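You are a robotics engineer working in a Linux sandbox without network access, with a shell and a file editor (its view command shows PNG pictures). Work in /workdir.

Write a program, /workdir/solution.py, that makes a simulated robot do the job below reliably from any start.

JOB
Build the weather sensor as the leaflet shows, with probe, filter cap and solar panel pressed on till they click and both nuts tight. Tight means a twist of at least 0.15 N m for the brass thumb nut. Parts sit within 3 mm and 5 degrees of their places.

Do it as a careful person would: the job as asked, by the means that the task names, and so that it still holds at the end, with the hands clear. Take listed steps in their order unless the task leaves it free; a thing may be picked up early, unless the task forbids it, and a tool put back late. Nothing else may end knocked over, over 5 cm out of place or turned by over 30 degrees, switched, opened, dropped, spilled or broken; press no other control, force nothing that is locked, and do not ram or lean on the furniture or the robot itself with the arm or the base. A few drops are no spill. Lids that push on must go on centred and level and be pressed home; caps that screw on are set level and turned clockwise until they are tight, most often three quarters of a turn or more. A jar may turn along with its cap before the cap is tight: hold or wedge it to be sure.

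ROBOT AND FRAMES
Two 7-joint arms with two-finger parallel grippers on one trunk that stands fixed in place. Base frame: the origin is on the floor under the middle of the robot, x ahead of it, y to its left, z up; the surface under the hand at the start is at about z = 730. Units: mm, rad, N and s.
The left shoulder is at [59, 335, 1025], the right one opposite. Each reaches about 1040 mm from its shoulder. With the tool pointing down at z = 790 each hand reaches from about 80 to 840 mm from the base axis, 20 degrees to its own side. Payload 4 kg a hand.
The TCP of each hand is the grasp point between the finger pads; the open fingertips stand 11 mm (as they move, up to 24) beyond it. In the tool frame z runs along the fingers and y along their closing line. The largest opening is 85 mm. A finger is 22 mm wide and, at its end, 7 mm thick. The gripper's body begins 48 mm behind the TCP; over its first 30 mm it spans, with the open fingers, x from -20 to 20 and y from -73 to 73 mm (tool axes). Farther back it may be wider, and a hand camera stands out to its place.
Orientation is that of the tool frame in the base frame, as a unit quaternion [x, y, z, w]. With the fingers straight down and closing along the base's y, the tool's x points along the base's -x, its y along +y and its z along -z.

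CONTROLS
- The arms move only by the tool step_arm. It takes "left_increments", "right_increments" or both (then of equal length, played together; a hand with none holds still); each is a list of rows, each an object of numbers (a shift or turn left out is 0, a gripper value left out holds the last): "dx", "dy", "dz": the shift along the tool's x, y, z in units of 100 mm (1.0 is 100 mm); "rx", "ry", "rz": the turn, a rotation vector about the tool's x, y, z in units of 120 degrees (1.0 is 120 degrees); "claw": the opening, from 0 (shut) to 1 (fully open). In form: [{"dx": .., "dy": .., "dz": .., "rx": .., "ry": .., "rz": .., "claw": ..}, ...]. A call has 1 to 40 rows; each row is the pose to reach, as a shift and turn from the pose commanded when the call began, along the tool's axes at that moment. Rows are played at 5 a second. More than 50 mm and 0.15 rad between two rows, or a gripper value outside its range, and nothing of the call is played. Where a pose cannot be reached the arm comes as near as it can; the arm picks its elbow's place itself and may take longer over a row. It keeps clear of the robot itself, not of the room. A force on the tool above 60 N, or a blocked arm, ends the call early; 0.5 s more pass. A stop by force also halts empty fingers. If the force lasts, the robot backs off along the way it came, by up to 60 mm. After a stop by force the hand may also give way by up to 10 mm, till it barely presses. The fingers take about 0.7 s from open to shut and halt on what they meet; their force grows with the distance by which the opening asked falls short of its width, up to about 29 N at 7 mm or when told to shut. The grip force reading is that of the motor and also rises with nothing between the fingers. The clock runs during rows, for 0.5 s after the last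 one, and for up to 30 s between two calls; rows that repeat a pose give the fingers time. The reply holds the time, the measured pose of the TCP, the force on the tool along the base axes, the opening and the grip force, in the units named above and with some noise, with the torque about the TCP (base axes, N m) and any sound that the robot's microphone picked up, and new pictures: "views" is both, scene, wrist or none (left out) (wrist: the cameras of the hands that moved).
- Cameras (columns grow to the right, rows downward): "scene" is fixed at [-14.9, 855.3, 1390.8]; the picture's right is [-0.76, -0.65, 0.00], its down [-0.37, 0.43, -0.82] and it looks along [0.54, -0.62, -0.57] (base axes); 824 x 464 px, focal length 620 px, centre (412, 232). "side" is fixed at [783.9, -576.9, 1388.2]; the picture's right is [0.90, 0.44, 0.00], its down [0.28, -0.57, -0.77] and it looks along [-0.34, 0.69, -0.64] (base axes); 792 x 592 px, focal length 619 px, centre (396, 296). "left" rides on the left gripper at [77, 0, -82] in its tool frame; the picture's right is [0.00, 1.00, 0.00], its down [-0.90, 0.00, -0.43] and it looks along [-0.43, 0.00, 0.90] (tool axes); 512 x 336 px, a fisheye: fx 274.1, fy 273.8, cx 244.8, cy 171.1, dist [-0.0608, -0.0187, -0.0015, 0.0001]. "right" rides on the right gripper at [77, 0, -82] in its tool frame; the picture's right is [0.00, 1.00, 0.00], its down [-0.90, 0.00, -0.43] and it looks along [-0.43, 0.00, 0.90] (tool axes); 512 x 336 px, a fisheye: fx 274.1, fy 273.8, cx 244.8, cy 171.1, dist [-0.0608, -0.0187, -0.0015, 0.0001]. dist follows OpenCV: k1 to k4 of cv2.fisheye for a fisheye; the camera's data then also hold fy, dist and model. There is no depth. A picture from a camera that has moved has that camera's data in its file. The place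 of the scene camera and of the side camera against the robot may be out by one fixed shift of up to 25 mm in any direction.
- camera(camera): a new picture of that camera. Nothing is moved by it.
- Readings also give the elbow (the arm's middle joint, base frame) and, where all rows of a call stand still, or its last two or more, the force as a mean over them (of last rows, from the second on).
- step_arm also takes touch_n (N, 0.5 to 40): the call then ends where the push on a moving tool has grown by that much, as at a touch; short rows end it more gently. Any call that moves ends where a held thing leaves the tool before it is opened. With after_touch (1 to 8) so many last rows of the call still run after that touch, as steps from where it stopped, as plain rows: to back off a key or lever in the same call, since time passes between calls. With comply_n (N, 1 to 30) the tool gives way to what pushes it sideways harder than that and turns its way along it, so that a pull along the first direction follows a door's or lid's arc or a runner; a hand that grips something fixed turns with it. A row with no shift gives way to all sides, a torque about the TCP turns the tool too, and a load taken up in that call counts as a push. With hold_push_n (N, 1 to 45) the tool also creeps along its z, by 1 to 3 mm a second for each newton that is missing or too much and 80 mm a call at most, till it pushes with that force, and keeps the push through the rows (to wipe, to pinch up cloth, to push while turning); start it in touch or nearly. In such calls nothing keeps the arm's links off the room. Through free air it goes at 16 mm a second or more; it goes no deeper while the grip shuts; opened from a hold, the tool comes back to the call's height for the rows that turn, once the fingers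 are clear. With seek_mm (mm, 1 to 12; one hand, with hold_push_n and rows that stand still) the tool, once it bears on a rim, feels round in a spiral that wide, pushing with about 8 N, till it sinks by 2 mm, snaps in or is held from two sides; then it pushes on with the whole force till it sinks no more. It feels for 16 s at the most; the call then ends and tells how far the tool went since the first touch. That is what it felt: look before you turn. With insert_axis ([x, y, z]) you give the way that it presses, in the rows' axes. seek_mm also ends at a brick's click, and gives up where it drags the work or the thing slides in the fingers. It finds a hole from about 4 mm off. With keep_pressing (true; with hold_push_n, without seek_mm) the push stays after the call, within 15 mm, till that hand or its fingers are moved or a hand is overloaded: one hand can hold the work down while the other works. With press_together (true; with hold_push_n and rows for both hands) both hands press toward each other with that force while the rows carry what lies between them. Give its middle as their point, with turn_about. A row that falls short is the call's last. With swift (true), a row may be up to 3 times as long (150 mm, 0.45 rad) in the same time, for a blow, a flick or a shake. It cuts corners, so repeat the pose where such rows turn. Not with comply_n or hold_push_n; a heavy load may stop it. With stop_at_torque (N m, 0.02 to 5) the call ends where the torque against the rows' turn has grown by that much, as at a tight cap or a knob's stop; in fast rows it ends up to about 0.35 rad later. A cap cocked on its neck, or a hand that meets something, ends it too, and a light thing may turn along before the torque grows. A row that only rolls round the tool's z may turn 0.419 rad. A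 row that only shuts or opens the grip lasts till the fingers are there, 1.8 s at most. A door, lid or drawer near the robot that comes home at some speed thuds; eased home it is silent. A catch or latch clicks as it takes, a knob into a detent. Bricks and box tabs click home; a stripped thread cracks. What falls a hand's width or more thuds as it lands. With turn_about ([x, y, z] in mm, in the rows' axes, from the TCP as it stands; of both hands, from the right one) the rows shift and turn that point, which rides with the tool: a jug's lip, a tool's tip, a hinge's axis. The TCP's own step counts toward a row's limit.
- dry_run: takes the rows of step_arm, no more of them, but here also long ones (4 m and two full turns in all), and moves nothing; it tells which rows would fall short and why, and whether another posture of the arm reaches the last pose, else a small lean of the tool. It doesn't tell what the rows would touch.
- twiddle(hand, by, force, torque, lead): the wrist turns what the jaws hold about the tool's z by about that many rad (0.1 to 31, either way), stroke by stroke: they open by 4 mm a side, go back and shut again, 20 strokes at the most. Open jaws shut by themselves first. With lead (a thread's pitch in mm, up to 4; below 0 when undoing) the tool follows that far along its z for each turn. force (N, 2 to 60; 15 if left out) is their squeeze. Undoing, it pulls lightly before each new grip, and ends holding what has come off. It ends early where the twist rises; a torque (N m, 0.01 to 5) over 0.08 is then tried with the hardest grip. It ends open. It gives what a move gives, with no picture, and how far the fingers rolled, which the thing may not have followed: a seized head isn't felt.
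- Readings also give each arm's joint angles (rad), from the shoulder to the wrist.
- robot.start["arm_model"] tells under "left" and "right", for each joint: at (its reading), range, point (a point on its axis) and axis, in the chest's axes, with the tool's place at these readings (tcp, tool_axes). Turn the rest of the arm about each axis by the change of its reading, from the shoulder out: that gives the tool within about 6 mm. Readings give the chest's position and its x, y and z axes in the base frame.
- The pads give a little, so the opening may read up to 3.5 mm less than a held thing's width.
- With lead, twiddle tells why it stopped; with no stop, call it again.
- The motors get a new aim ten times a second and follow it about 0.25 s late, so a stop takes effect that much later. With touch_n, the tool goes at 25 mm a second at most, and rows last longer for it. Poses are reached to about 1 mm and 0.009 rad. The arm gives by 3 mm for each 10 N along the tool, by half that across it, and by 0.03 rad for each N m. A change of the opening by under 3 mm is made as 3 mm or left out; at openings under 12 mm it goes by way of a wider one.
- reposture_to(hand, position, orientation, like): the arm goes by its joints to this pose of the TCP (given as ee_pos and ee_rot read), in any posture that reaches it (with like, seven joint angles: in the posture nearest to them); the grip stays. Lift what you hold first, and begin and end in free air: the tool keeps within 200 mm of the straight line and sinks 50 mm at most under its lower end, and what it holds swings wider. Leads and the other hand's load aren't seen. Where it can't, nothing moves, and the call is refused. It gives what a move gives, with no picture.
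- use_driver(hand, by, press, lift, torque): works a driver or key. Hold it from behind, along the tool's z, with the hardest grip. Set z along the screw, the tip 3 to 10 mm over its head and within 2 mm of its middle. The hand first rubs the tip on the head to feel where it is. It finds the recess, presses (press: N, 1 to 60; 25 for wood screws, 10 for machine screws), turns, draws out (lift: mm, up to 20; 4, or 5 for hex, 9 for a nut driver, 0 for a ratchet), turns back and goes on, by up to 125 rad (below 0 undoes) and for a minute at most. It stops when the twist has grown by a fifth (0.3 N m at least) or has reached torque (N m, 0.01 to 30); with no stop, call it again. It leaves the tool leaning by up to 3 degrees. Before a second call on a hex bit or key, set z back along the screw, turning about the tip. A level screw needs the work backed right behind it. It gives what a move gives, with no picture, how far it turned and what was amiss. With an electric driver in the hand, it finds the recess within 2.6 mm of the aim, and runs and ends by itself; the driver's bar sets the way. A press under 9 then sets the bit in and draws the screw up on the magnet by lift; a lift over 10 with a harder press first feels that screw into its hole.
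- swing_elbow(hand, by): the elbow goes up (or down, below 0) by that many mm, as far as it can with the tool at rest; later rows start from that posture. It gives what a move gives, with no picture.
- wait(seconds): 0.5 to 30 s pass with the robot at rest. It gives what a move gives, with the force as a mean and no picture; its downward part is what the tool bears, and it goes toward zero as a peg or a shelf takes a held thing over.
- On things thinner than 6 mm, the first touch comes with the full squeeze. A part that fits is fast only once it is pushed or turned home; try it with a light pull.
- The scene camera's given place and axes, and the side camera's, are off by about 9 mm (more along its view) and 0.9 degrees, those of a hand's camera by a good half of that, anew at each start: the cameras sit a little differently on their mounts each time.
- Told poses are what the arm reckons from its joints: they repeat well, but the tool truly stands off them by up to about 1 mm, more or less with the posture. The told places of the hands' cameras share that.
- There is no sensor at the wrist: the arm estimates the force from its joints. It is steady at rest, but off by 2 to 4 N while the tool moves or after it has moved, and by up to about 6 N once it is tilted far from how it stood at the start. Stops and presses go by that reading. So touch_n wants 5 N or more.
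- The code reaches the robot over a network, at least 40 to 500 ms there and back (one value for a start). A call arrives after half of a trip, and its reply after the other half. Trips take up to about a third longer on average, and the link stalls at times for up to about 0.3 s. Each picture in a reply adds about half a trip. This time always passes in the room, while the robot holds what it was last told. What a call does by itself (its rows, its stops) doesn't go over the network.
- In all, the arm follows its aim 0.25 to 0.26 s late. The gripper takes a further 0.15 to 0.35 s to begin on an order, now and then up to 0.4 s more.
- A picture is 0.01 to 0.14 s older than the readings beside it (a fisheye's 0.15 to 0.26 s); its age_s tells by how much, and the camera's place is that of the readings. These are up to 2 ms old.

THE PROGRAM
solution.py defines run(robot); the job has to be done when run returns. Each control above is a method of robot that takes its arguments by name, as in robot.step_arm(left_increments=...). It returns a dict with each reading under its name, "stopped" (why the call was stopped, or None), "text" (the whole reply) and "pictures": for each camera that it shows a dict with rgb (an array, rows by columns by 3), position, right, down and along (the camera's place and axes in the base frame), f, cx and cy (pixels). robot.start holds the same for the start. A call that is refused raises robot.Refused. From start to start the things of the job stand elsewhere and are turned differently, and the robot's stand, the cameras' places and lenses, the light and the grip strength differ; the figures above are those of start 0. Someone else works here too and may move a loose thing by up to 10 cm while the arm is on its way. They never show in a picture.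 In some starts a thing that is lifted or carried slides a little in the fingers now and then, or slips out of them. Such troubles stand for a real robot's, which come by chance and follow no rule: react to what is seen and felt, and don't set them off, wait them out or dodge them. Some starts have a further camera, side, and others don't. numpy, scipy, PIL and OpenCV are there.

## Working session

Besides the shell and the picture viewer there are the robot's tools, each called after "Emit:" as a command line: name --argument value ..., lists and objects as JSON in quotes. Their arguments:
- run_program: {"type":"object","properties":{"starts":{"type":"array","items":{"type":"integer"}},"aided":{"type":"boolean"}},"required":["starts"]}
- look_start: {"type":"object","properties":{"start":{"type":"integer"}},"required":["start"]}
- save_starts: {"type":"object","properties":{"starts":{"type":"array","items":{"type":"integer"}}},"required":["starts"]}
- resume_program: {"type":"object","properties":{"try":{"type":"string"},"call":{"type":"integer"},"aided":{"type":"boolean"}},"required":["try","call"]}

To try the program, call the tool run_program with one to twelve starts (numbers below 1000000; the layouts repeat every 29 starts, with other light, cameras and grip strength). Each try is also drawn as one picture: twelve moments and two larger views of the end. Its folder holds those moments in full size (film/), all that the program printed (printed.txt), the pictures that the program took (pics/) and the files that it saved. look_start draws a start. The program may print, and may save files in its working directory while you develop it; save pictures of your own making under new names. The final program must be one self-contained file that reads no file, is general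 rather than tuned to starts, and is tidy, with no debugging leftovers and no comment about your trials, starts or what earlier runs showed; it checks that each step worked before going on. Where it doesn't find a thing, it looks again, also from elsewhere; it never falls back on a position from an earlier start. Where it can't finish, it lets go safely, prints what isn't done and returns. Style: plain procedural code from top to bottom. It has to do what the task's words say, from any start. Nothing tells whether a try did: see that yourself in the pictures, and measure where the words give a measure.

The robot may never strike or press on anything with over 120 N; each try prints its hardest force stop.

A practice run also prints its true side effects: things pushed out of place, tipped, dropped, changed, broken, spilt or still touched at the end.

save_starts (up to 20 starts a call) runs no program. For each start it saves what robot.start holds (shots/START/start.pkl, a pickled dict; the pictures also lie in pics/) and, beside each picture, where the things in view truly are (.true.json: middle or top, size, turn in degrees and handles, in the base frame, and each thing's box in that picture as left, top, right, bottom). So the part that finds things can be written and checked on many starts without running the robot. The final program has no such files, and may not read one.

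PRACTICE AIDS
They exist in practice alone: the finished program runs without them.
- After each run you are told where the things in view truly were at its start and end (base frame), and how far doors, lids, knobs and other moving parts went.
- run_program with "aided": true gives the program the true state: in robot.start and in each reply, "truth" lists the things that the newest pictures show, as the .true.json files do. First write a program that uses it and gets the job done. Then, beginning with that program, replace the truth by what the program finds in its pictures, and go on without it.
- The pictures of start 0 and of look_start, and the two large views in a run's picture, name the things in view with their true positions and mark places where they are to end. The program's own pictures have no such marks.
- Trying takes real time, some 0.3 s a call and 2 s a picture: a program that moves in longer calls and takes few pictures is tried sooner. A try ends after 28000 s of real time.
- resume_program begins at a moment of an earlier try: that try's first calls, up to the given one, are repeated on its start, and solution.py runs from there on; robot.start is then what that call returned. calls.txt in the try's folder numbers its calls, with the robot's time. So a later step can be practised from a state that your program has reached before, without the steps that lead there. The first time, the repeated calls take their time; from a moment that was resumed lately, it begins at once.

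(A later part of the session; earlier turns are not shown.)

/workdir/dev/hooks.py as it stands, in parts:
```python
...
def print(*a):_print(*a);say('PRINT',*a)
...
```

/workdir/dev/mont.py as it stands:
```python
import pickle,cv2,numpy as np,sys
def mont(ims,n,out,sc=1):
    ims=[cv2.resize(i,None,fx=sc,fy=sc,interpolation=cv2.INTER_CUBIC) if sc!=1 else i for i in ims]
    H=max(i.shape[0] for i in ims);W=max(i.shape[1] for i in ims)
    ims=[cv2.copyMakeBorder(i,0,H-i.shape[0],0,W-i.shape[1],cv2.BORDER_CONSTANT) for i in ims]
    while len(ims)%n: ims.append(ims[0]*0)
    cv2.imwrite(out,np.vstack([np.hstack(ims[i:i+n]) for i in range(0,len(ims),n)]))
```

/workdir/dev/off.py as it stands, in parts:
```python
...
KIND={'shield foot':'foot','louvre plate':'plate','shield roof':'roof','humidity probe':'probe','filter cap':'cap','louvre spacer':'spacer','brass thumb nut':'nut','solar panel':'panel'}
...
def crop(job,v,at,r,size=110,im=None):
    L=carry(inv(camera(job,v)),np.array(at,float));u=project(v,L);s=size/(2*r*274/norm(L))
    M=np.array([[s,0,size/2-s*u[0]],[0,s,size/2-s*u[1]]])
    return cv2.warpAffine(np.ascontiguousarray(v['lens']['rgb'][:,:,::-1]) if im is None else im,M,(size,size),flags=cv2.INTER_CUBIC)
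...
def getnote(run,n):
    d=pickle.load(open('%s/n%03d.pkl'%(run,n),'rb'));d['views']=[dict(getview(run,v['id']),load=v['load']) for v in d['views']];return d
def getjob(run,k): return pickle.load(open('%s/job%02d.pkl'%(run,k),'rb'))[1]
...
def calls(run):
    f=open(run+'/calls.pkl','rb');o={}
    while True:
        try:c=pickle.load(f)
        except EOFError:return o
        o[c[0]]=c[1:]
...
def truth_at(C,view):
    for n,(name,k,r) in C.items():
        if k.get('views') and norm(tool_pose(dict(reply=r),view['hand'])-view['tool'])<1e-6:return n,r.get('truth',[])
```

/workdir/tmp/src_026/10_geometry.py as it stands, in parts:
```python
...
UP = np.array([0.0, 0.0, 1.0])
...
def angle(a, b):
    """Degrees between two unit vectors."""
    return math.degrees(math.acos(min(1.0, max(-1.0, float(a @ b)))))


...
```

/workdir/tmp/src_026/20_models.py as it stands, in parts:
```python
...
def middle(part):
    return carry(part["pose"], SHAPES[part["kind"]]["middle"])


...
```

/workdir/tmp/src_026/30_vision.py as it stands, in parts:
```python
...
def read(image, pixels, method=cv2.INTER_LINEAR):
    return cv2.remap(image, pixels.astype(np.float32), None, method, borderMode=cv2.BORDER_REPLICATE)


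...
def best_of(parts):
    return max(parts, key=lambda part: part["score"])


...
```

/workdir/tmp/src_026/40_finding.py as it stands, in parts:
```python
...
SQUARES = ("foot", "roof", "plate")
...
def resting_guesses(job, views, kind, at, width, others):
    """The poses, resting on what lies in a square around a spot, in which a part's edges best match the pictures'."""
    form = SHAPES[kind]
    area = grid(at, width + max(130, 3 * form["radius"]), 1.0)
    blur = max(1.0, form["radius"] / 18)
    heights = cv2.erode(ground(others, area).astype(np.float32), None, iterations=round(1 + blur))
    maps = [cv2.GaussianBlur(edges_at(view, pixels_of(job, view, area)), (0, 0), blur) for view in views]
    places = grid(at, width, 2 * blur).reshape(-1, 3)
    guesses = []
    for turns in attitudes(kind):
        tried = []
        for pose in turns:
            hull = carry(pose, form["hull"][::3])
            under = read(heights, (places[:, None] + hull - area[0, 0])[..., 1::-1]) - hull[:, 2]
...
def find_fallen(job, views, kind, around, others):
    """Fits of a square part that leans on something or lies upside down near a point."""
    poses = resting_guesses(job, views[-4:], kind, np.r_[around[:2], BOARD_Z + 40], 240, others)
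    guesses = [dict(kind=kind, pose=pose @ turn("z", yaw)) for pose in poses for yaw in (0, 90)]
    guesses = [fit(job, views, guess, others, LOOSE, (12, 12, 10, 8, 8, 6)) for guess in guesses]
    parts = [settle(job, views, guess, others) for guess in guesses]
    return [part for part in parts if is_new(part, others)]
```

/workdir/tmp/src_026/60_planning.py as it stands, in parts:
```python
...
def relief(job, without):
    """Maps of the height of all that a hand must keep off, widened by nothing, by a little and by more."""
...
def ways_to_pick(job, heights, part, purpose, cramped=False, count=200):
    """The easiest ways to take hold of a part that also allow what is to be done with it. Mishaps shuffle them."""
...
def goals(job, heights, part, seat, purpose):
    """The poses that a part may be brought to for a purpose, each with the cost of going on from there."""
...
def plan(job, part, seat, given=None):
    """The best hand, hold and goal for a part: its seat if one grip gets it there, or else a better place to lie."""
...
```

View /workdir/tmp/a.png

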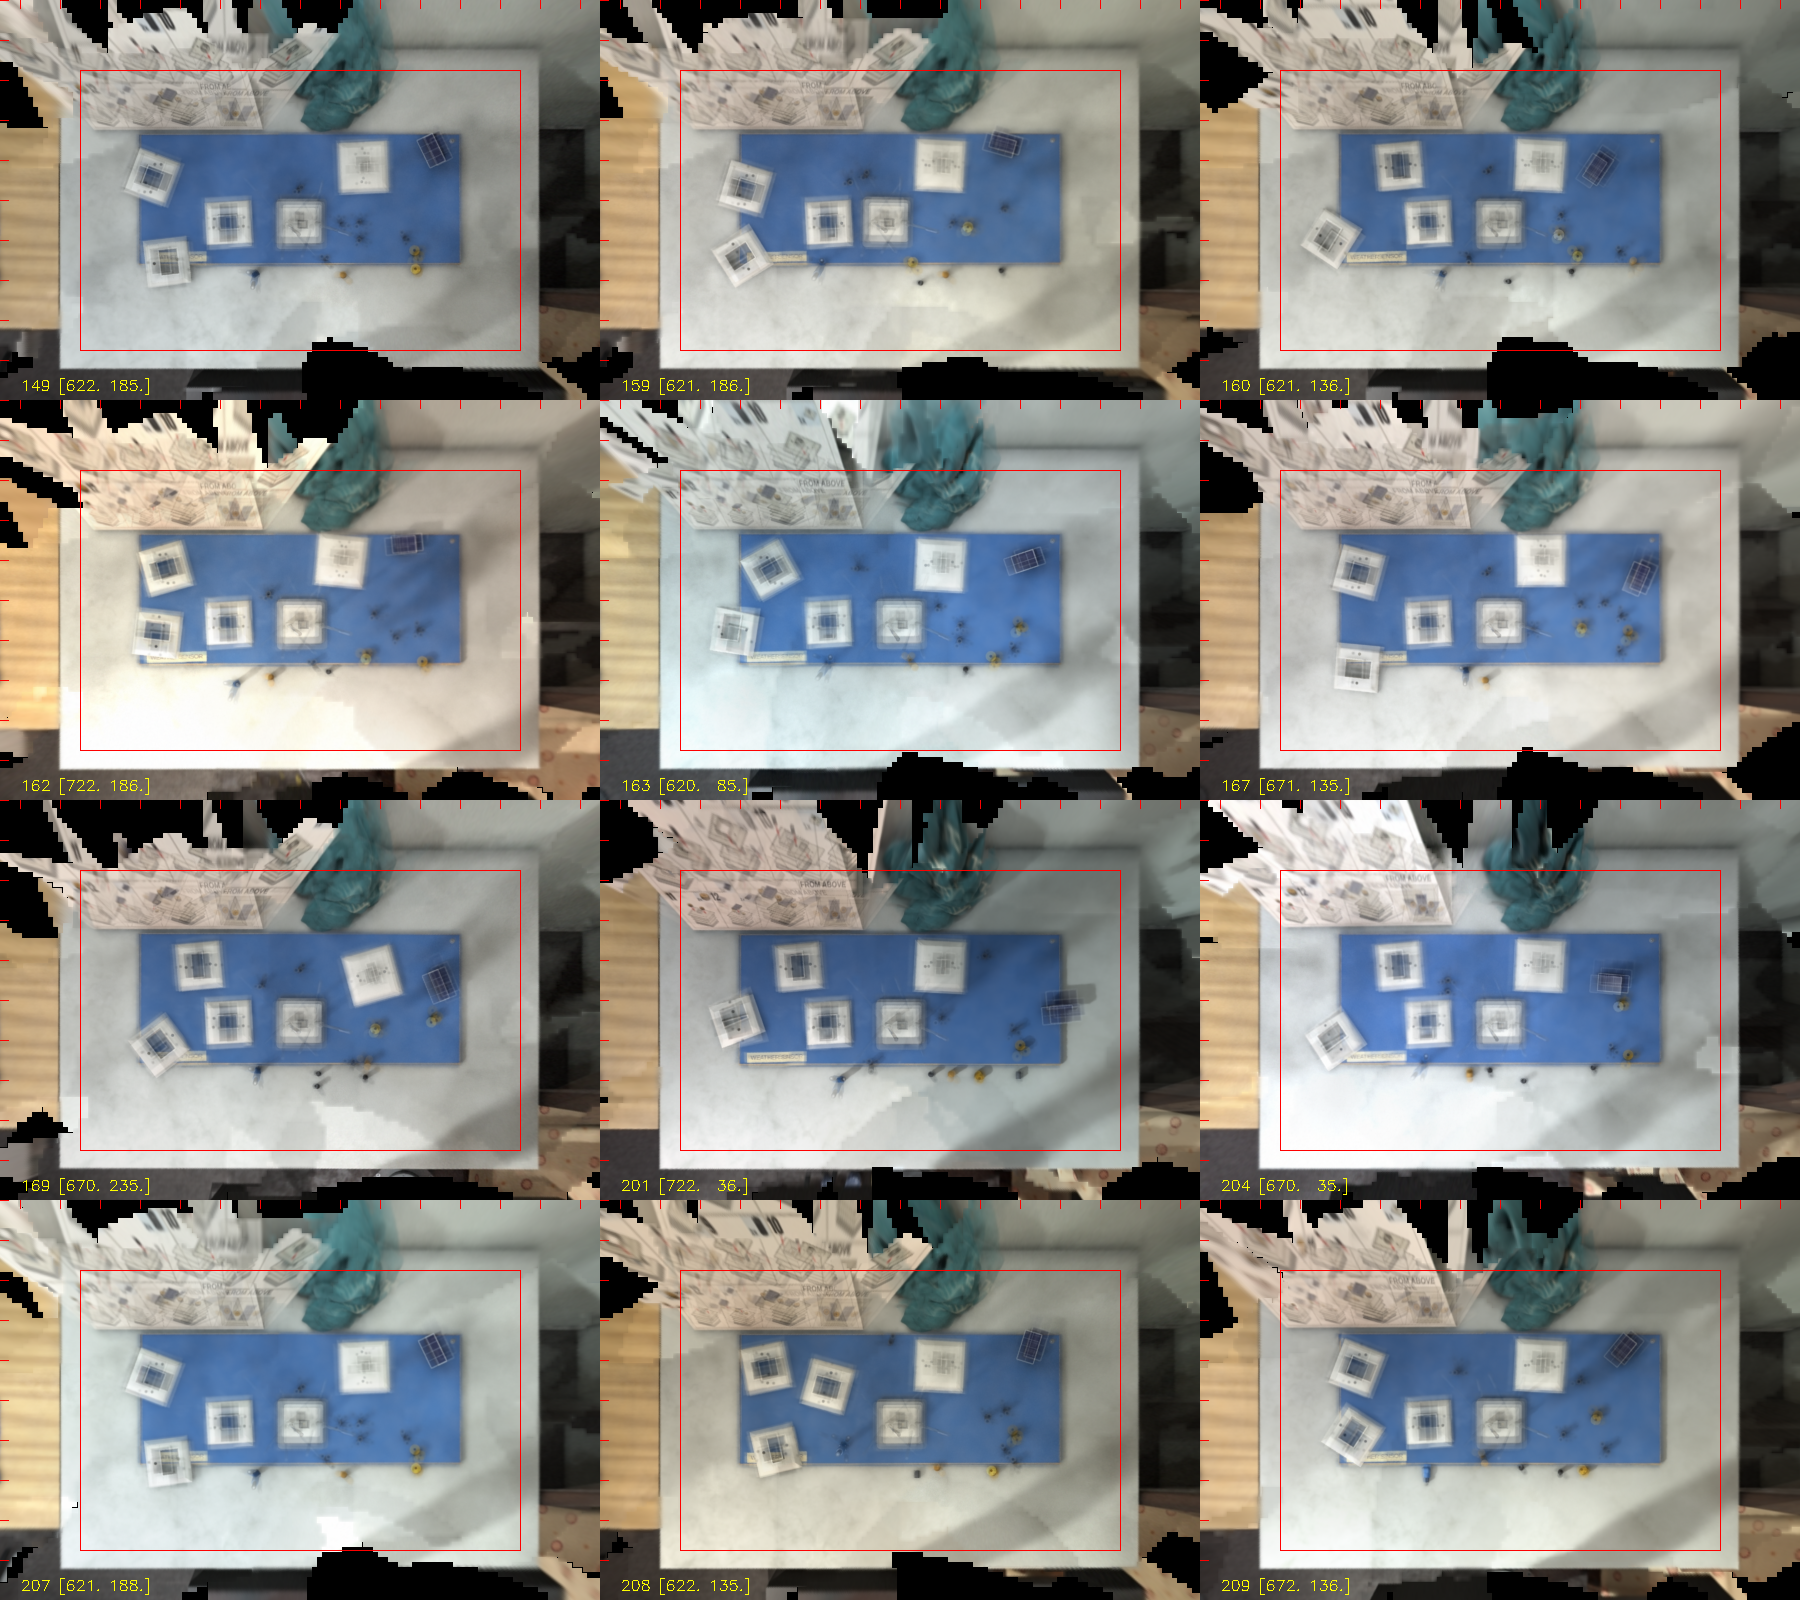

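```bash
cd /workdir && for s in 167 159; do echo "== $s"; awk '/STEP 14/{f=1} f' runs/026_start$s/log.txt | cut -c1-170 | head -42; done; grep -n -B12 "farther" runs/026_start159/log.txt | cut -c1-200
```

```text
== 167
STEP 14 panel call 472 t 1377.5 real 2433
  PLAN panel [ 728. -207.  752.] tilt 0 right stand lean 0 cost 0.3
  inspect panel 0.53 0.1 0.4 0 0 0 -1.5 n100
  grasp 40.0 -0.4 -0.2 0.7 -0.2 -0.2 0.1
   ! 482 reposture_to t1402.7 STOP heard: thud | stopped (right hand): the held thing left the tool; the commanded pose is now the measured one F [1.1, -1.5, 0.6] T [0.24
PRINT Trying again: a move was stopped: stopped (right hand): the held thing left the tool; the commanded pose is now the measured one.
  search panel [([534.0, -88.0, 751.0], 180, 0.6)] n101
PRINT Trying again: there is no way to take the panel.
  search panel [([534.0, -88.0, 752.0], 180, 0.65)] n102
PRINT Trying again: there is no way to take the panel.
  search panel [([534.0, -88.0, 752.0], 180, 0.64)] n103
PRINT Trying again: there is no way to take the panel.
  search panel [([534.0, -88.0, 752.0], 180, 0.65)] n104
PRINT Trying again: there is no way to take the panel.
  search panel [([534.0, -89.0, 752.0], 180, 0.64)] n105
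PRINT Trying again: there is no way to take the panel.
  search panel [([534.0, -88.0, 752.0], 180, 0.65)] n106
PRINT Trying again: there is no way to take the panel.
  search panel [([535.0, -88.0, 752.0], 180, 0.65)] n107
PRINT Trying again: there is no way to take the panel.
  search panel [([534.0, -89.0, 752.0], 180, 0.59)] n108
PRINT Trying again: there is no way to take the panel.
PRINT Stopped, as too much went wrong. Not done: panel.
END riders 14 t 1543.9 real 2641
== 159
STEP 14 panel call 366 t 940.3 real 1857
  PLAN panel [753. -72. 752.] tilt 0 right stand lean 15 cost 1.6
  inspect panel 0.36 2.0 3.3 0 0 0 -0.8 n90
  PLAN panel [750. -74. 752.] tilt 0 right stand lean 15 cost 1.6
  inspect panel 0.60 -0.2 -1.2 0 0 0 -2.4 n91
  grasp 70.0 0.1 0.1 0.1 0.1 0 -0.2
  set down 0.8 -0.2 0.3 0 -0.1 0.1
  PLAN panel [631. -19. 752.] tilt 0 left seat lean 0 cost 0.6
  inspect panel 0.75 -0.9 0.7 0 0 0 -0.1 n92
  grasp 70.0 0.1 0.2 0 0 0.4 0
   ! 395 step_arm t1002.7  heard: thud F [2.7, 0.2, -1.5] T [0.07, 0.34, -0.18] op 78.8
DROP panel 60
PRINT Trying again: DROP panel 60.
  foot 0.62 2 0.7 0.2 0 0 0 0.6 n93
  tips False 0.00 0 0 0 0 0 0
  on seat 0.13 0.2 -0.5 5.9 -0.6 0.3 -0.2 n94
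  on seat 0.13 0.2 -0.5 5.9 -0.6 0.3 -0.2 n95
  search panel [([569.0, 139.0, 754.0], 178, 0.67), ([569.0, 139.0, 753.0], 178, 0.67)] n96
PRINT Trying again: there is no way to take the panel.
  foot 0.61 2 0.2 0 0 0 0 0.1 n97
  tips False 0.00 0 0 0 0 0 0
  on seat 0.12 0.2 -0.4 5.9 -0.8 0.2 0 n98
  on seat 0.12 0.2 -0.4 5.9 -0.8 0.2 0 n99
  search panel [([569.0, 139.0, 752.0], 180, 0.69), ([569.0, 139.0, 752.0], 180, 0.69)] n100
PRINT Trying again: there is no way to take the panel.
  foot 0.62 2 -0.1 0.1 -0.1 0 0 0 n101
  tips False 0.00 0 0 0 0 0 0
  on seat 0.12 0.3 -0.6 6.0 -0.9 0.1 -0.2 n102
  on seat 0.12 0.3 -0.6 6.0 -0.9 0.1 -0.2 n103
  search panel [([569.0, 139.0, 752.0], 180, 0.62), ([569.0, 140.0, 752.0], 180, 0.58)] n104
PRINT Trying again: there is no way to take the panel.
  foot 0.62 2 0 0 0 0 0 0 n105
  tips False 0.00 0 0 0 0 0 0
  on seat 0.12 0.2 -0.6 6.2 -1.0 0.3 -0.2 n106
  on seat 0.12 0.2 -0.6 6.2 -1.0 0.3 -0.2 n107
  search panel [([569.0, 138.0, 754.0], 178, 0.62), ([569.0, 140.0, 752.0], 180, 0.55)] n108
PRINT Trying again: there is no way to take the panel.
  foot 0.61 2 -0.1 0.5 0 0 0 -0.1 n109
  tips False 0.00 0 0 0 0 0 0
  on seat 0.12 0.3 -0.8 6.3 -1.2 0.1 -0.3 n110
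  on seat 0.12 0.3 -0.8 6.3 -1.2 0.1 -0.3 n111
  search panel [([569.0, 139.0, 752.0], 180, 0.58), ([569.0, 138.0, 752.0], 180, 0.56)] n112
90-  grasp 4.0 -0.3 -0.4 0.1 -0.1 0 -0.1
91-   ! 161 step_arm t420.4 STOP stopped in row 11 (left hand): the force on the tool changed by as much as was asked; the commanded pose now lies on the row's line, as far along as the tool got F [0.
92-  set down 0 -1.3 -0.7 0.1 0 0
93-  search plate [([591.0, 478.0, 752.0], 180, 1.0), ([591.0, 478.0, 752.0], 180, 1.0)] n35
94-  PLAN plate [591. 478. 752.] tilt 180 left lie lean 131 cost 23.6
95-  inspect plate 0.81 -0.2 0.6 -0.1 0 0 0 n36
96-  grasp 4.0 0.3 0.2 0.1 0 0.3 -0.1
97-   ! 179 reposture_to REFUSED it found no way there; nothing moved
98-   ! 179 reposture_to REFUSED it found no way there; nothing moved
99-   ! 179 reposture_to REFUSED it found no way there; nothing moved
100-   ! 180 step_arm t492.3  left hand out of reach, approached as far as the arm can: row 5 (row 5: joint 6, 7 at its end (1 is at the shoulder); short by 2.0 mm and 0.07 rad) F [0.8, 0.4, -0.7] T [
101-   ! 181 step_arm t493.3  left hand out of reach, approached as far as the arm can: row 1 (row 1: joint 6, 7 at its end (1 is at the shoulder); short by 6.0 mm and 0.14 rad) F [-0.6, 0.3, 1.2] T [
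102:   ! 181 step_arm REFUSED row 1 steps farther than a row can; nothing moved
103:PRINT Trying again: row 1 steps farther than a row can; nothing moved.
```

```bash
cd /workdir && cat > tmp/q4.py <<'E'
exec(open('/workdir/dev/off.py').read())
for run,n in (('runs/026_start167',102),('runs/026_start159',100)):
    job=getjob(run,14);d=getnote(run,n);part=best_of(d['parts']);job['loose']=[part];job['mishaps']=1
    H=relief(job,part)
    for cr in (False,True):
        picks=ways_to_pick(job,H,part,'lie',cr)
        print(run,cr,len(picks),[(p['hand'],p['hold']['lean'],p['hold']['yaw'],round(p['cost'],1)) for p in picks[:8]])
    G=goals(job,H,part,None,'lie');print(len(G),[round(c,1) for _,c in G])
    w=plan(job,part,None);print(w and (w['hand'],w['hold']['lean'],w['hold']['width'],w['cost']))
E
python tmp/q4.py; grep -l "PLAN panel.*lie" runs/0[12]*/log.txt; grep -h -A1 "DROP panel\|search panel" runs/0[12]*/log.txt | grep "search panel" | cut -c1-70 | sort | uniq | awk '{print $3,$4,$6}' | sort | uniq -c
```

```text
runs/026_start167 False 5 [('left', np.int64(-120), 90, np.float64(12.4)), ('left', np.int64(-120), 90, np.float64(14.0)), ('right', np.int64(-120), 90, np.float64(14.2)), ('left', np.int64(-120), 90, np.float64(15.0)), ('right', np.int64(-120), 90, np.float64(15.2))]
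runs/026_start167 True 5 [('left', np.int64(-120), 90, np.float64(12.4)), ('left', np.int64(-120), 90, np.float64(14.0)), ('right', np.int64(-120), 90, np.float64(14.2)), ('left', np.int64(-120), 90, np.float64(15.0)), ('right', np.int64(-120), 90, np.float64(15.2))]
48 [np.float64(3.2), np.float64(3.0), np.float64(2.4), np.float64(2.7), np.float64(0.9), np.float64(1.3), np.float64(1.6), np.float64(1.1), np.float64(2.7), np.float64(2.1), np.float64(1.7), np.float64(1.5), np.float64(4.7), np.float64(4.5), np.float64(4.6), np.float64(4.6), np.float64(7.3), np.float64(1.8), np.float64(2.5), np.float64(2.2), np.float64(2.7), np.float64(3.0), np.float64(2.7), np.float64(4.4), np.float64(5.2), np.float64(5.5), np.float64(6.0), np.float64(6.0), np.float64(5.5), np.float64(4.8), np.float64(3.7), np.float64(3.2), np.float64(3.7), np.float64(4.2), np.float64(3.8), np.float64(3.5), np.float64(5.6), np.float64(6.1), np.float64(4.3), np.float64(4.6), np.float64(3.7), np.float64(3.7), np.float64(4.6), np.float64(6.6), np.float64(5.9), np.float64(4.2), np.float64(4.7), np.float64(4.4)]
None
runs/026_start159 False 6 [('left', np.int64(-120), 180, np.float64(11.7)), ('right', np.int64(-120), 180, np.float64(12.1)), ('left', np.int64(-120), 180, np.float64(14.4)), ('right', np.int64(-120), 180, np.float64(14.8)), ('right', np.int64(-120), 180, np.float64(15.2)), ('left', np.int64(-120), 180, np.float64(15.5))]
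runs/026_start159 True 6 [('left', np.int64(-120), 180, np.float64(11.7)), ('right', np.int64(-120), 180, np.float64(12.1)), ('left', np.int64(-120), 180, np.float64(14.4)), ('right', np.int64(-120), 180, np.float64(14.8)), ('right', np.int64(-120), 180, np.float64(15.2)), ('left', np.int64(-120), 180, np.float64(15.5))]
48 [np.float64(3.7), np.float64(3.4), np.float64(4.0), np.float64(3.7), np.float64(3.7), np.float64(1.7), np.float64(1.4), np.float64(1.2), np.float64(1.3), np.float64(2.1), np.float64(1.8), np.float64(3.5), np.float64(4.2), np.float64(2.5), np.float64(5.2), np.float64(4.8), np.float64(2.7), np.float64(2.2), np.float64(2.7), np.float64(2.3), np.float64(2.7), np.float64(2.5), np.float64(2.8), np.float64(2.6), np.float64(6.5), np.float64(6.5), np.float64(4.7), np.float64(5.6), np.float64(5.6), np.float64(4.9), np.float64(3.1), np.float64(2.1), np.float64(3.3), np.float64(4.0), np.float64(5.6), np.float64(6.5), np.float64(6.2), np.float64(5.7), np.float64(4.8), np.float64(5.9), np.float64(4.7), np.float64(4.3), np.float64(4.6), np.float64(4.2), np.float64(4.7), np.float64(5.1), np.float64(4.8), np.float64(4.7)]
None
runs/019_start87/log.txt
      1 .  
      5 [([534.0, -88.0, 180,
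      2 [([534.0, -89.0, 180,
      1 [([535.0, -88.0, 180,
      1 [([569.0, 138.0, 178,
      3 [([569.0, 139.0, 178,
      4 [([569.0, 139.0, 180,
      1 [([616.0, -71.0, 1,
      1 [([701.0, 21.0, 0,
```

```bash
cd /workdir && for s in 204 160 169; do echo "== $s"; awk '/DROP roof/{f=1} f' runs/026_start$s/log.txt | cut -c1-170 | head -24; done; sed -n 70,125p runs/026_start159/log.txt | cut -c1-150
```

```text
== 204
DROP roof 40
PRINT Trying again: DROP roof 40.
  foot 0.28 6 -0.5 3.0 0 0 0 -0.1 n76
  on seat 0.16 -0.5 -0.1 4.4 1.8 0.2 0.4 n77
  on seat 0.16 -0.5 -0.1 4.4 1.8 0.2 0.4 n78
  search roof [([633.0, 184.0, 791.0], 134, 0.19), ([633.0, 184.0, 791.0], 134, 0.19)] n79
  search roof [([632.0, 180.0, 789.0], 134, 0.18), ([632.0, 180.0, 789.0], 134, 0.18)] n80
  foot again 0.20 -0.2 0.1 0 0 0 0.1 n81
  foot again 0.22 0.3 0.6 0 0 0 0.1 n82
PRINT Trying again: the foot was not found again.
  foot again 0.22 0.4 0.1 0 0 0 0 n83
  foot again 0.23 0.5 0.5 0 0.1 0 0.1 n84
PRINT Trying again: the foot was not found again.
  foot again 0.21 -0.1 0.2 0 0 0 0.1 n85
  foot again 0.23 0.5 0.3 0 0 0 -0.2 n86
PRINT Trying again: the foot was not found again.
  foot again 0.22 0.3 0.3 0 0 0 -0.3 n87
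  foot again 0.23 0.3 0.5 0 0 0 -0.2 n88
PRINT Trying again: the foot was not found again.
  foot again 0.22 -0.1 0.2 0 0 0 -0.2 n89
  foot again 0.23 0.4 0.7 0 0 0 0 n90
PRINT Trying again: the foot was not found again.
  foot again 0.21 0.1 0.3 0 0 0 -0.2 n91
  foot again 0.23 0.2 0.6 0 0.1 0 0 n92
== 160
DROP roof 10
PRINT Trying again: DROP roof 10.
  foot 0.32 6 0.5 -0.1 0 0 0 -0.3 n68
  on seat 0.15 0.2 0.3 0.4 1.1 0 0.2 n69
  on seat 0.15 0.2 0.3 0.4 1.1 0 0.2 n70
  search roof [([565.0, 127.0, 852.0], 135, 0.26), ([565.0, 127.0, 852.0], 135, 0.26)] n71
  search roof [([735.0, 295.0, 743.0], 0, 0.31), ([629.0, 112.0, 808.0], 141, 0.29)] n72
  foot again 0.30 0.6 0.6 0 0.1 0 0 n73
  foot again 0.36 0.7 0.3 0 0.1 0 -0.3 n74
PRINT Trying again: the foot was not found again.
  foot again 0.29 0.4 0.1 0 0 0 -0.4 n75
  foot again 0.37 0.4 0.2 0.1 0.1 0 -0.2 n76
PRINT Trying again: the foot was not found again.
  foot again 0.30 0.5 0.1 0 0 0 -0.3 n77
  foot again 0.37 0.7 0.2 0.1 0.1 0 -0.2 n78
PRINT Trying again: the foot was not found again.
  foot again 0.29 0.7 0.4 0 0 0 -0.1 n79
  foot again 0.37 0.6 0.2 0.1 0.1 0 -0.2 n80
PRINT Trying again: the foot was not found again.
  foot again 0.30 0.4 0.1 0 0 0.1 0 n81
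  foot again 0.37 0.6 0.2 0 0.1 0 0 n82
PRINT Trying again: the foot was not found again.
  foot again 0.30 0.5 0.3 0 0 0.1 -0.1 n83
  foot again 0.36 0.7 0.2 0.1 0.1 0 0 n84
== 169
DROP roof 70
PRINT Trying again: DROP roof 70.
  foot 0.17 6 -7.9 -4.6 0 0 0 0.1 n75
  on seat 0.07 -0.2 0.5 2.1 0.5 0.2 0.3 n76
  on seat 0.07 -0.2 0.5 2.1 0.5 0.2 0.3 n77
  search roof [([645.0, 179.0, 812.0], 45, 0.55), ([645.0, 179.0, 812.0], 45, 0.55)] n78
  foot again 0.27 0.4 0.4 0 0 0 -1.0 n79
  foot again 0.33 0.4 -0.5 0.1 0 0 0.5 n80
PRINT Trying again: the foot was not found again.
  foot again 0.28 0.4 0.2 0 0 0 -0.6 n81
  foot again 0.32 0.5 0 0 0 0 0.1 n82
PRINT Trying again: the foot was not found again.
  foot again 0.28 0.4 0.4 0 0 0 -0.9 n83
  foot again 0.31 0.7 -0.2 0 0 0 0.3 n84
PRINT Trying again: the foot was not found again.
  foot again 0.28 0.3 0.5 0 0 0 -0.8 n85
  foot again 0.33 0.3 -0.4 0.1 0 0.1 0.6 n86
PRINT Trying again: the foot was not found again.
  foot again 0.26 -49.0 -33.7 0 -0.1 0 7.3 n87
  foot again 0.32 0.6 -0.1 0 0 0 0.3 n88
PRINT Trying again: the foot was not found again.
  foot again 0.25 0.3 -0.1 0 0 0 0.2 n89
  foot again 0.32 0.3 -0.3 0.1 0 0.1 0.5 n90
PRINT Trying again: the foot was not found again.
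  tips True 0.77 0.6 0.8 0 0 0 -0.3
  tap [0. 0.] False -6.2
   ! 125 step_arm t301.8 STOP stopped in row 21 (left hand): the force on the tool changed by as much as was asked; the commanded pose now lies on the
  down True 0.5 of 73.5
  foot 0.63 2 -0.2 -0.6 0 0 0 0.2 n27
  tips True 0.71 0.5 0.5 0 0 0 0
  on seat 0.67 0.6 0 -0.1 0 0.2 0 n28
STEP 5 plate call 127 t 305.2 real 737
  PLAN plate [650. 570. 752.] tilt 0 left seat lean 0 cost 1.1
  inspect plate 0.80 0.2 0.4 0.1 0 0 0 n29
  grasp 60.8 -0.3 0.1 0.4 -0.2 0.1 -0.1
DROP plate 58
PRINT Trying again: DROP plate 58.
  foot 0.62 2 -0.6 -0.3 0 0 0 -0.2 n30
  tips True 0.67 0.8 0.6 0 0 0 0.1
  on seat 0.23 -0.8 0.5 -2.7 1.4 1.3 0 n31
  on seat 0.23 -0.8 0.5 -2.7 1.4 1.3 0 n32
  search plate [([565.0, 349.0, 752.0], 180, 0.9), ([565.0, 349.0, 752.0], 180, 0.9)] n33
  PLAN plate [565. 349. 752.] tilt 180 left lie lean 131 cost 21.0
  inspect plate 0.73 -0.1 -0.2 -0.2 0 0 0.1 n34
  grasp 4.0 -0.3 -0.4 0.1 -0.1 0 -0.1
   ! 161 step_arm t420.4 STOP stopped in row 11 (left hand): the force on the tool changed by as much as was asked; the commanded pose now lies on the
  set down 0 -1.3 -0.7 0.1 0 0
  search plate [([591.0, 478.0, 752.0], 180, 1.0), ([591.0, 478.0, 752.0], 180, 1.0)] n35
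  PLAN plate [591. 478. 752.] tilt 180 left lie lean 131 cost 23.6
  inspect plate 0.81 -0.2 0.6 -0.1 0 0 0 n36
  grasp 4.0 0.3 0.2 0.1 0 0.3 -0.1
   ! 179 reposture_to REFUSED it found no way there; nothing moved
   ! 179 reposture_to REFUSED it found no way there; nothing moved
   ! 179 reposture_to REFUSED it found no way there; nothing moved
   ! 180 step_arm t492.3  left hand out of reach, approached as far as the arm can: row 5 (row 5: joint 6, 7 at its end (1 is at the shoulder); short 
   ! 181 step_arm t493.3  left hand out of reach, approached as far as the arm can: row 1 (row 1: joint 6, 7 at its end (1 is at the shoulder); short 
   ! 181 step_arm REFUSED row 1 steps farther than a row can; nothing moved
PRINT Trying again: row 1 steps farther than a row can; nothing moved.
   ! 182 reposture_to REFUSED it found no way there; nothing moved
   ! 186 step_arm t515.6 STOP stopped in row 11 (left hand): the force on the tool changed by as much as was asked; the commanded pose now lies on the
  set down -0.2 -1.1 -1.4 0 -0.1 0
  search plate [([583.0, 538.0, 755.0], 174, 0.9), ([583.0, 538.0, 755.0], 174, 0.9)] n37
  PLAN plate [583. 538. 755.] tilt 174 left lie lean 131 cost 21.8
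  inspect plate 0.84 -0.1 0.6 0.1 0.8 -0.7 0.1 n38
  grasp 4.0 0.2 0.1 0.8 0.2 0 -0.2
   ! 207 step_arm t597.9 STOP stopped in row 11 (left hand): the force on the tool changed by as much as was asked; the commanded pose now lies on the
  set down -0.2 -1.5 -1.2 0.2 0.2 0
  search plate [([611.0, 435.0, 752.0], 0, 0.86)] n39
  PLAN plate [611. 435. 752.] tilt 0 left seat lean 0 cost 1.2
  inspect plate 0.79 0.4 0 0.2 0 0 -0.1 n40
  grasp 60.8 -0.1 -0.3 0.6 0.1 0 0
  grip 0.65 0 0.5 0.7 -0.1 -0.2 0.1 n41
  foot 0.65 1 -0.3 -0.2 0 0 0 -0.2 n42
  tips False 0.00 0 0 0 0 0 0
  grip 0.66 0 0 0 0 0 0 n43
  tap [0. 0.] False -6.0
   ! 229 step_arm t641.9 STOP stopped in row 17 (left hand): the force on the tool changed by as much as was asked; the commanded pose now lies on the
  down True 0.1 of 55.5
  foot 0.64 2 -0.3 -0.3 0 0 0 0 n44
  tips True 0.82 1.0 0.7 0 0 0 0.1
```

```bash
cd /workdir && cat > tmp/q5.py <<'E'
exec(open('/workdir/dev/off.py').read())
ims=[]
for run,n in (('runs/026_start204',79),('runs/026_start160',71),('runs/026_start169',78)):
    d=getnote(run,n);job=getjob(run,11)
    for v in d['views']: ims.append(crop(d,v,middle(job['foot']),130,400))
mont(ims,4,'tmp/a.png')
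E
python tmp/q5.py; grep -h "left the tool" -B3 runs/0[12]*/log.txt | grep -o "PLAN [a-z]*" | sort | uniq -c
```

```text
      1 PLAN cap
      2 PLAN nut
      3 PLAN panel
      4 PLAN plate
      1 PLAN probe
      4 PLAN roof
      4 PLAN spacer
```

View /workdir/tmp/a.png

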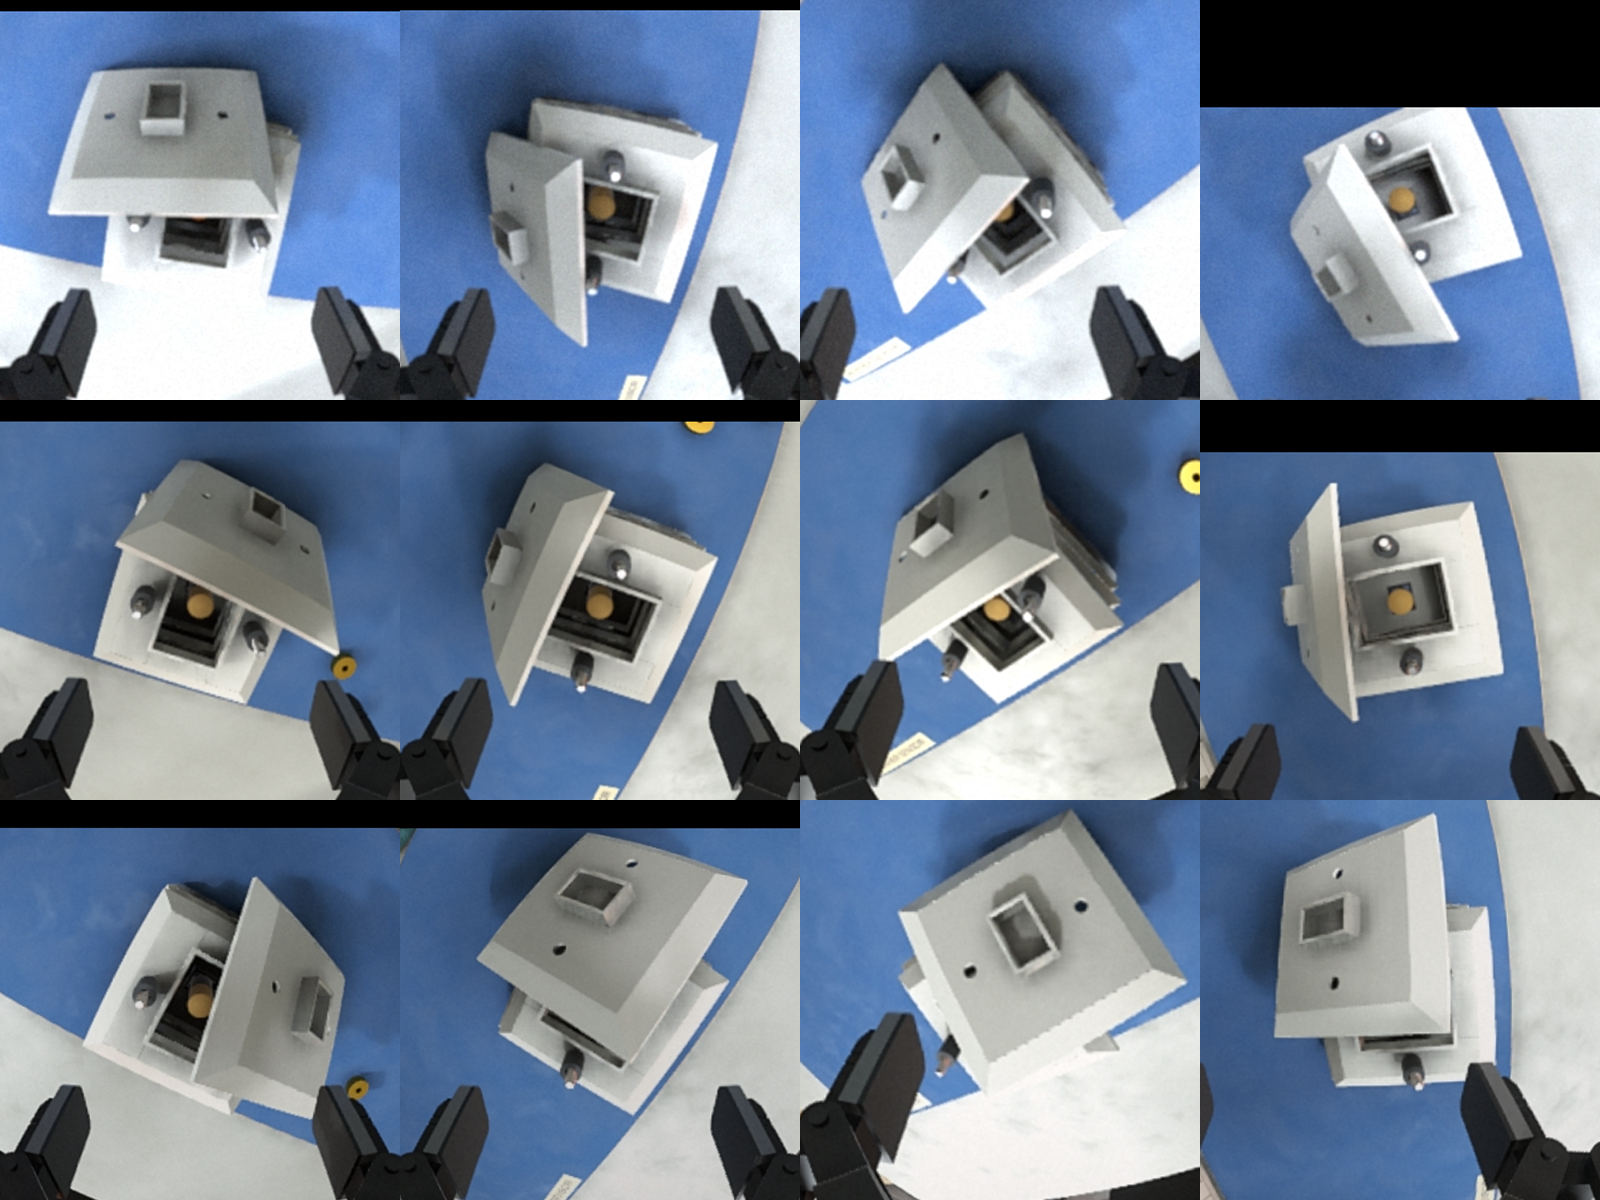

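```bash
cd /workdir && nproc && cat > tmp/q6.py <<'E'
exec(open('/workdir/dev/off.py').read())
out=[]
for run in sorted(glob.glob('runs/0[12]*')):
    if not os.path.exists(run+'/log.txt'):continue
    for line in open(run+'/log.txt'):
        m=re.match(r'  search (roof|plate) .* n(\d+)',line)
        if m:
            n=int(m[2]);d=getnote(run,n);C=calls(run)
            t=truth_at(C,d['views'][-1]);T=[x for x in (t[1] if t else []) if KIND.get(x['name'])==m[1] and x['tilt']>3]
            print(run[5:],n,m[1],len(d['views']),line[15:60].strip(),[(x['centre'],x['tilt']) for x in T])
E
python tmp/q6.py
```

```text
2
020_start136 17 plate 2 [(array([653., 245., 752.]), 0, np.float64(0. [([526.0, 505.0, 749.0], 8)]
020_start142 46 plate 2 [(array([567., 291., 752.]), 0, np.float64(0. []
021_start147 137 roof 2 ([571.0, -62.0, 754.0], 0, 0.56), ([570.0, -6 []
021_start152 40 plate 4 [([616.0, 258.0, 800.0], 62, 0.28), ([615.0, [([553.0, 587.0, 750.0], 6), ([619.0, 251.0, 798.0], 72)]
021_start152 41 plate 6 [([616.0, 175.0, 796.0], 26, 0.25), ([616.0, [([553.0, 587.0, 750.0], 6), ([619.0, 251.0, 798.0], 72)]
021_start152 50 plate 2 [([653.0, 371.0, 772.0], 20, 0.78), ([653.0, [([653.0, 372.0, 771.0], 20), ([618.0, 277.0, 777.0], 28)]
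021_start152 59 plate 2 [([703.0, 362.0, 752.0], 0, 0.88)] n59 [([606.0, 278.0, 777.0], 28)]
021_start152 75 plate 2 [([698.0, 362.0, 752.0], 0, 0.87)] n75 [([598.0, 280.0, 777.0], 28)]
021_start154 32 plate 4 [([616.0, 152.0, 766.0], 13, 0.77), ([616.0, [([616.0, 152.0, 765.0], 13), ([495.0, 425.0, 751.0], 7)]
021_start159 40 plate 4 [([562.0, 351.0, 772.0], 1, 0.5), ([562.0, 35 [([477.0, 578.0, 748.0], 6), ([561.0, 351.0, 752.0], 180)]
021_start159 41 plate 6 [([562.0, 351.0, 772.0], 1, 0.49), ([562.0, 3 [([477.0, 578.0, 748.0], 6), ([561.0, 351.0, 752.0], 180)]
021_start159 43 plate 2 [([562.0, 351.0, 772.0], 1, 0.52), ([562.0, 3 [([477.0, 578.0, 748.0], 6), ([561.0, 351.0, 752.0], 180)]
021_start159 45 plate 2 [([562.0, 351.0, 772.0], 1, 0.52), ([562.0, 3 [([477.0, 578.0, 748.0], 6), ([561.0, 351.0, 752.0], 180)]
021_start159 47 plate 2 [([562.0, 351.0, 773.0], 1, 0.53), ([562.0, 3 [([477.0, 578.0, 748.0], 6), ([561.0, 351.0, 752.0], 180)]
021_start159 49 plate 2 [([562.0, 351.0, 772.0], 1, 0.52), ([562.0, 3 [([477.0, 578.0, 748.0], 6), ([561.0, 351.0, 752.0], 180)]
021_start159 51 plate 2 [([561.0, 351.0, 772.0], 2, 0.5), ([561.0, 35 [([477.0, 578.0, 748.0], 6), ([561.0, 351.0, 752.0], 180)]
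021_start159 53 plate 2 [([562.0, 351.0, 772.0], 1, 0.5), ([562.0, 35 [([477.0, 578.0, 748.0], 6), ([561.0, 351.0, 752.0], 180)]
021_start159 55 plate 2 [([562.0, 351.0, 772.0], 1, 0.52), ([562.0, 3 [([477.0, 578.0, 748.0], 6), ([561.0, 351.0, 752.0], 180)]
021_start160 38 plate 4 [([564.0, 265.0, 773.0], 0, 0.51), ([564.0, 2 [([564.0, 266.0, 752.0], 180), ([524.0, 555.0, 750.0], 6)]
021_start160 40 plate 2 [([564.0, 266.0, 772.0], 1, 0.52), ([564.0, 2 [([564.0, 266.0, 752.0], 180), ([524.0, 555.0, 750.0], 6)]
021_start160 42 plate 2 [([564.0, 266.0, 772.0], 1, 0.51), ([564.0, 2 [([564.0, 266.0, 752.0], 180), ([524.0, 555.0, 750.0], 6)]
021_start160 44 plate 2 [([564.0, 266.0, 773.0], 1, 0.52), ([564.0, 2 [([564.0, 266.0, 752.0], 180), ([524.0, 555.0, 750.0], 6)]
021_start160 46 plate 2 [([565.0, 266.0, 772.0], 1, 0.51), ([565.0, 2 [([564.0, 266.0, 752.0], 180), ([524.0, 555.0, 750.0], 6)]
021_start160 48 plate 2 [([564.0, 266.0, 773.0], 1, 0.52), ([564.0, 2 [([564.0, 266.0, 752.0], 180), ([524.0, 555.0, 750.0], 6)]
021_start160 50 plate 2 [([564.0, 266.0, 772.0], 1, 0.51), ([564.0, 2 [([564.0, 266.0, 752.0], 180), ([524.0, 555.0, 750.0], 6)]
021_start160 52 plate 2 [([564.0, 266.0, 773.0], 1, 0.52), ([564.0, 2 [([564.0, 266.0, 752.0], 180), ([524.0, 555.0, 750.0], 6)]
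021_start162 18 plate 4 [([665.0, 217.0, 786.0], 39, 0.67), ([665.0, [([665.0, 217.0, 785.0], 40)]
021_start162 39 plate 4 [([663.0, 227.0, 787.0], 33, 0.66), ([663.0, [([662.0, 227.0, 786.0], 33)]
021_start162 63 plate 4 [([672.0, 269.0, 791.0], 46, 0.66), ([673.0, [([672.0, 269.0, 789.0], 47)]
021_start162 82 roof 2 ([810.0, 83.0, 754.0], 0, 0.74)] n82 []
021_start163 24 plate 4 [([592.0, 151.0, 804.0], 61, 0.57), ([591.0, [([593.0, 151.0, 804.0], 61), ([540.0, 497.0, 751.0], 9)]
021_start167 18 plate 4 [([620.0, 278.0, 773.0], 1, 0.5), ([620.0, 27 [([620.0, 278.0, 752.0], 180), ([498.0, 488.0, 749.0], 6)]
021_start167 20 plate 2 [([620.0, 278.0, 773.0], 1, 0.52), ([620.0, 2 [([620.0, 278.0, 752.0], 180), ([498.0, 488.0, 749.0], 6)]
021_start167 22 plate 2 [([620.0, 278.0, 773.0], 1, 0.52), ([620.0, 2 [([620.0, 278.0, 752.0], 180), ([498.0, 488.0, 749.0], 6)]
021_start167 24 plate 2 [([620.0, 278.0, 773.0], 1, 0.51), ([620.0, 2 [([620.0, 278.0, 752.0], 180), ([498.0, 488.0, 749.0], 6)]
021_start167 26 plate 2 [([620.0, 278.0, 773.0], 1, 0.5), ([620.0, 27 [([620.0, 278.0, 752.0], 180), ([498.0, 488.0, 749.0], 6)]
021_start167 27 plate 4 [([620.0, 278.0, 773.0], 0, 0.49), ([620.0, 2 [([620.0, 278.0, 752.0], 180), ([498.0, 488.0, 749.0], 6)]
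021_start167 29 plate 2 [([620.0, 278.0, 772.0], 1, 0.51), ([620.0, 2 [([620.0, 278.0, 752.0], 180), ([498.0, 488.0, 749.0], 6)]
021_start167 31 plate 2 [([620.0, 278.0, 772.0], 1, 0.5), ([620.0, 27 [([620.0, 278.0, 752.0], 180), ([498.0, 488.0, 749.0], 6)]
021_start167 33 plate 2 [([620.0, 278.0, 773.0], 1, 0.51), ([620.0, 2 [([620.0, 278.0, 752.0], 180), ([498.0, 488.0, 749.0], 6)]
021_start169 31 plate 2 [([639.0, 422.0, 752.0], 0, 0.8)] n31 []
021_start169 36 plate 4 [([659.0, 232.0, 793.0], 53, 0.64), ([659.0, [([659.0, 232.0, 793.0], 53)]
026_start159 33 plate 4 [([565.0, 349.0, 752.0], 180, 0.9), ([565.0, [([477.0, 578.0, 748.0], 6), ([565.0, 349.0, 752.0], 180)]
026_start159 35 plate 2 [([591.0, 478.0, 752.0], 180, 1.0), ([591.0, [([477.0, 578.0, 748.0], 6), ([591.0, 478.0, 752.0], 180)]
026_start159 37 plate 2 [([583.0, 538.0, 755.0], 174, 0.9), ([583.0, [([477.0, 578.0, 748.0], 6), ([583.0, 538.0, 754.0], 174)]
026_start159 39 plate 2 [([611.0, 435.0, 752.0], 0, 0.86)] n39 [([477.0, 578.0, 748.0], 6)]
026_start160 18 plate 4 [([559.0, 268.0, 752.0], 180, 0.91), ([559.0, [([559.0, 268.0, 752.0], 180), ([524.0, 555.0, 750.0], 6)]
026_start160 20 plate 2 [([555.0, 284.0, 752.0], 0, 0.9)] n20 [([524.0, 555.0, 750.0], 6)]
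026_start160 71 roof 4 ([565.0, 127.0, 852.0], 135, 0.26), ([565.0, [([624.0, 121.0, 803.0], 66)]
026_start160 72 roof 6 ([735.0, 295.0, 743.0], 0, 0.31), ([629.0, 11 [([624.0, 121.0, 803.0], 66)]
026_start163 26 plate 4 [([568.0, 90.0, 782.0], 135, 0.44), ([568.0, [([564.0, 166.0, 791.0], 51), ([540.0, 497.0, 751.0], 9)]
026_start163 27 plate 6 [([564.0, 166.0, 792.0], 50, 0.7), ([564.0, 1 [([564.0, 166.0, 791.0], 51), ([540.0, 497.0, 751.0], 9)]
026_start167 18 plate 4 [([602.0, 283.0, 752.0], 180, 0.9), ([602.0, [([602.0, 283.0, 752.0], 180), ([498.0, 488.0, 749.0], 6)]
026_start167 20 plate 2 [([601.0, 299.0, 752.0], 180, 0.96), ([601.0, [([601.0, 298.0, 752.0], 180), ([498.0, 488.0, 749.0], 6)]
026_start167 22 plate 2 [([623.0, 395.0, 752.0], 180, 0.98), ([623.0, [([623.0, 395.0, 752.0], 180), ([498.0, 488.0, 749.0], 6)]
026_start167 24 plate 2 [([642.0, 303.0, 752.0], 180, 0.99), ([642.0, [([642.0, 303.0, 752.0], 180), ([498.0, 488.0, 749.0], 6)]
026_start167 26 plate 2 [([648.0, 279.0, 752.0], 0, 0.87)] n26 [([498.0, 488.0, 749.0], 6)]
026_start169 34 plate 4 [([659.0, 228.0, 794.0], 55, 0.63), ([659.0, [([659.0, 228.0, 794.0], 56)]
026_start169 78 roof 4 ([645.0, 179.0, 812.0], 45, 0.55), ([645.0, 1 [([646.0, 179.0, 812.0], 46)]
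026_start204 79 roof 4 ([633.0, 184.0, 791.0], 134, 0.19), ([633.0, [([666.0, 66.0, 798.0], 53)]
026_start204 80 roof 6 ([632.0, 180.0, 789.0], 134, 0.18), ([632.0, [([666.0, 66.0, 798.0], 53)]
026_start208 15 plate 2 [([688.0, 245.0, 752.0], 0, 0.86)] n15 []
026_start209 83 roof 2 ([751.0, 35.0, 754.0], 0, 0.72)] n83 []
026_start209 86 roof 2 ([728.0, 290.0, 754.0], 0, 0.73)] n86 []
```

```bash
cd /workdir && cat > dev/t64.py <<'E'
exec(open('/workdir/dev/off.py').read())
CASES=[('021_start152',40,(619,251,798),72),('026_start160',71,(624,121,803),66),('026_start163',26,(564,166,791),51),('026_start204',79,(666,66,798),53),
('021_start154',32,(616,152,765),13),('021_start162',18,(665,217,785),40),('021_start162',39,(662,227,786),33),('021_start162',63,(672,269,789),47),('021_start163',24,(593,151,804),61),('021_start169',36,(659,232,793),53),('026_start169',34,(659,228,794),56),('026_start169',78,(646,179,812),46),('026_start160',18,(559,268,752),180)]
mode=sys.argv[1]
if mode=='erode':
    s=open('src/40_finding.py').read().replace('iterations=round(1 + blur)','iterations=round(3.5*blur-1.5)');exec(s)
if mode=='board':
    s=open('src/40_finding.py').read().replace('BOARD_Z + 40], 240, others)','BOARD_Z + 40], 240, others[:1])');exec(s)
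for run,n,at,tilt in CASES:
    d=getnote('runs/'+run,n);kind=[t for t in d['text'] if t in SQUARES][0] if any(t in SQUARES for t in d['text'] if isinstance(t,str)) else d['parts'][0]['kind']
    around=(d['views'][-1]['tool'][:3,3]+d['views'][-2]['tool'][:3,3])/2
    t=time.time();F=sorted(find_fallen(d,d['views'],kind,around,d['others']),key=lambda p:-p['score'])
    print(mode,run,n,kind,tilt,'%.0fs'%(time.time()-t),[(round(norm(middle(p)-at)),round(angle(p['pose'][:3,2],UP)),round(float(p['score']),2)) for p in F[:4]],flush=True)
E
(python dev/t64.py erode > tmp/e.txt 2>&1 &) ; python dev/t64.py board > tmp/b.txt 2>&1; sleep 5; cat tmp/e.txt tmp/b.txt
```

```text
Still running in the background as job /tmp/bash_jobs.1000/632ae23af496 (pid 9432).
```

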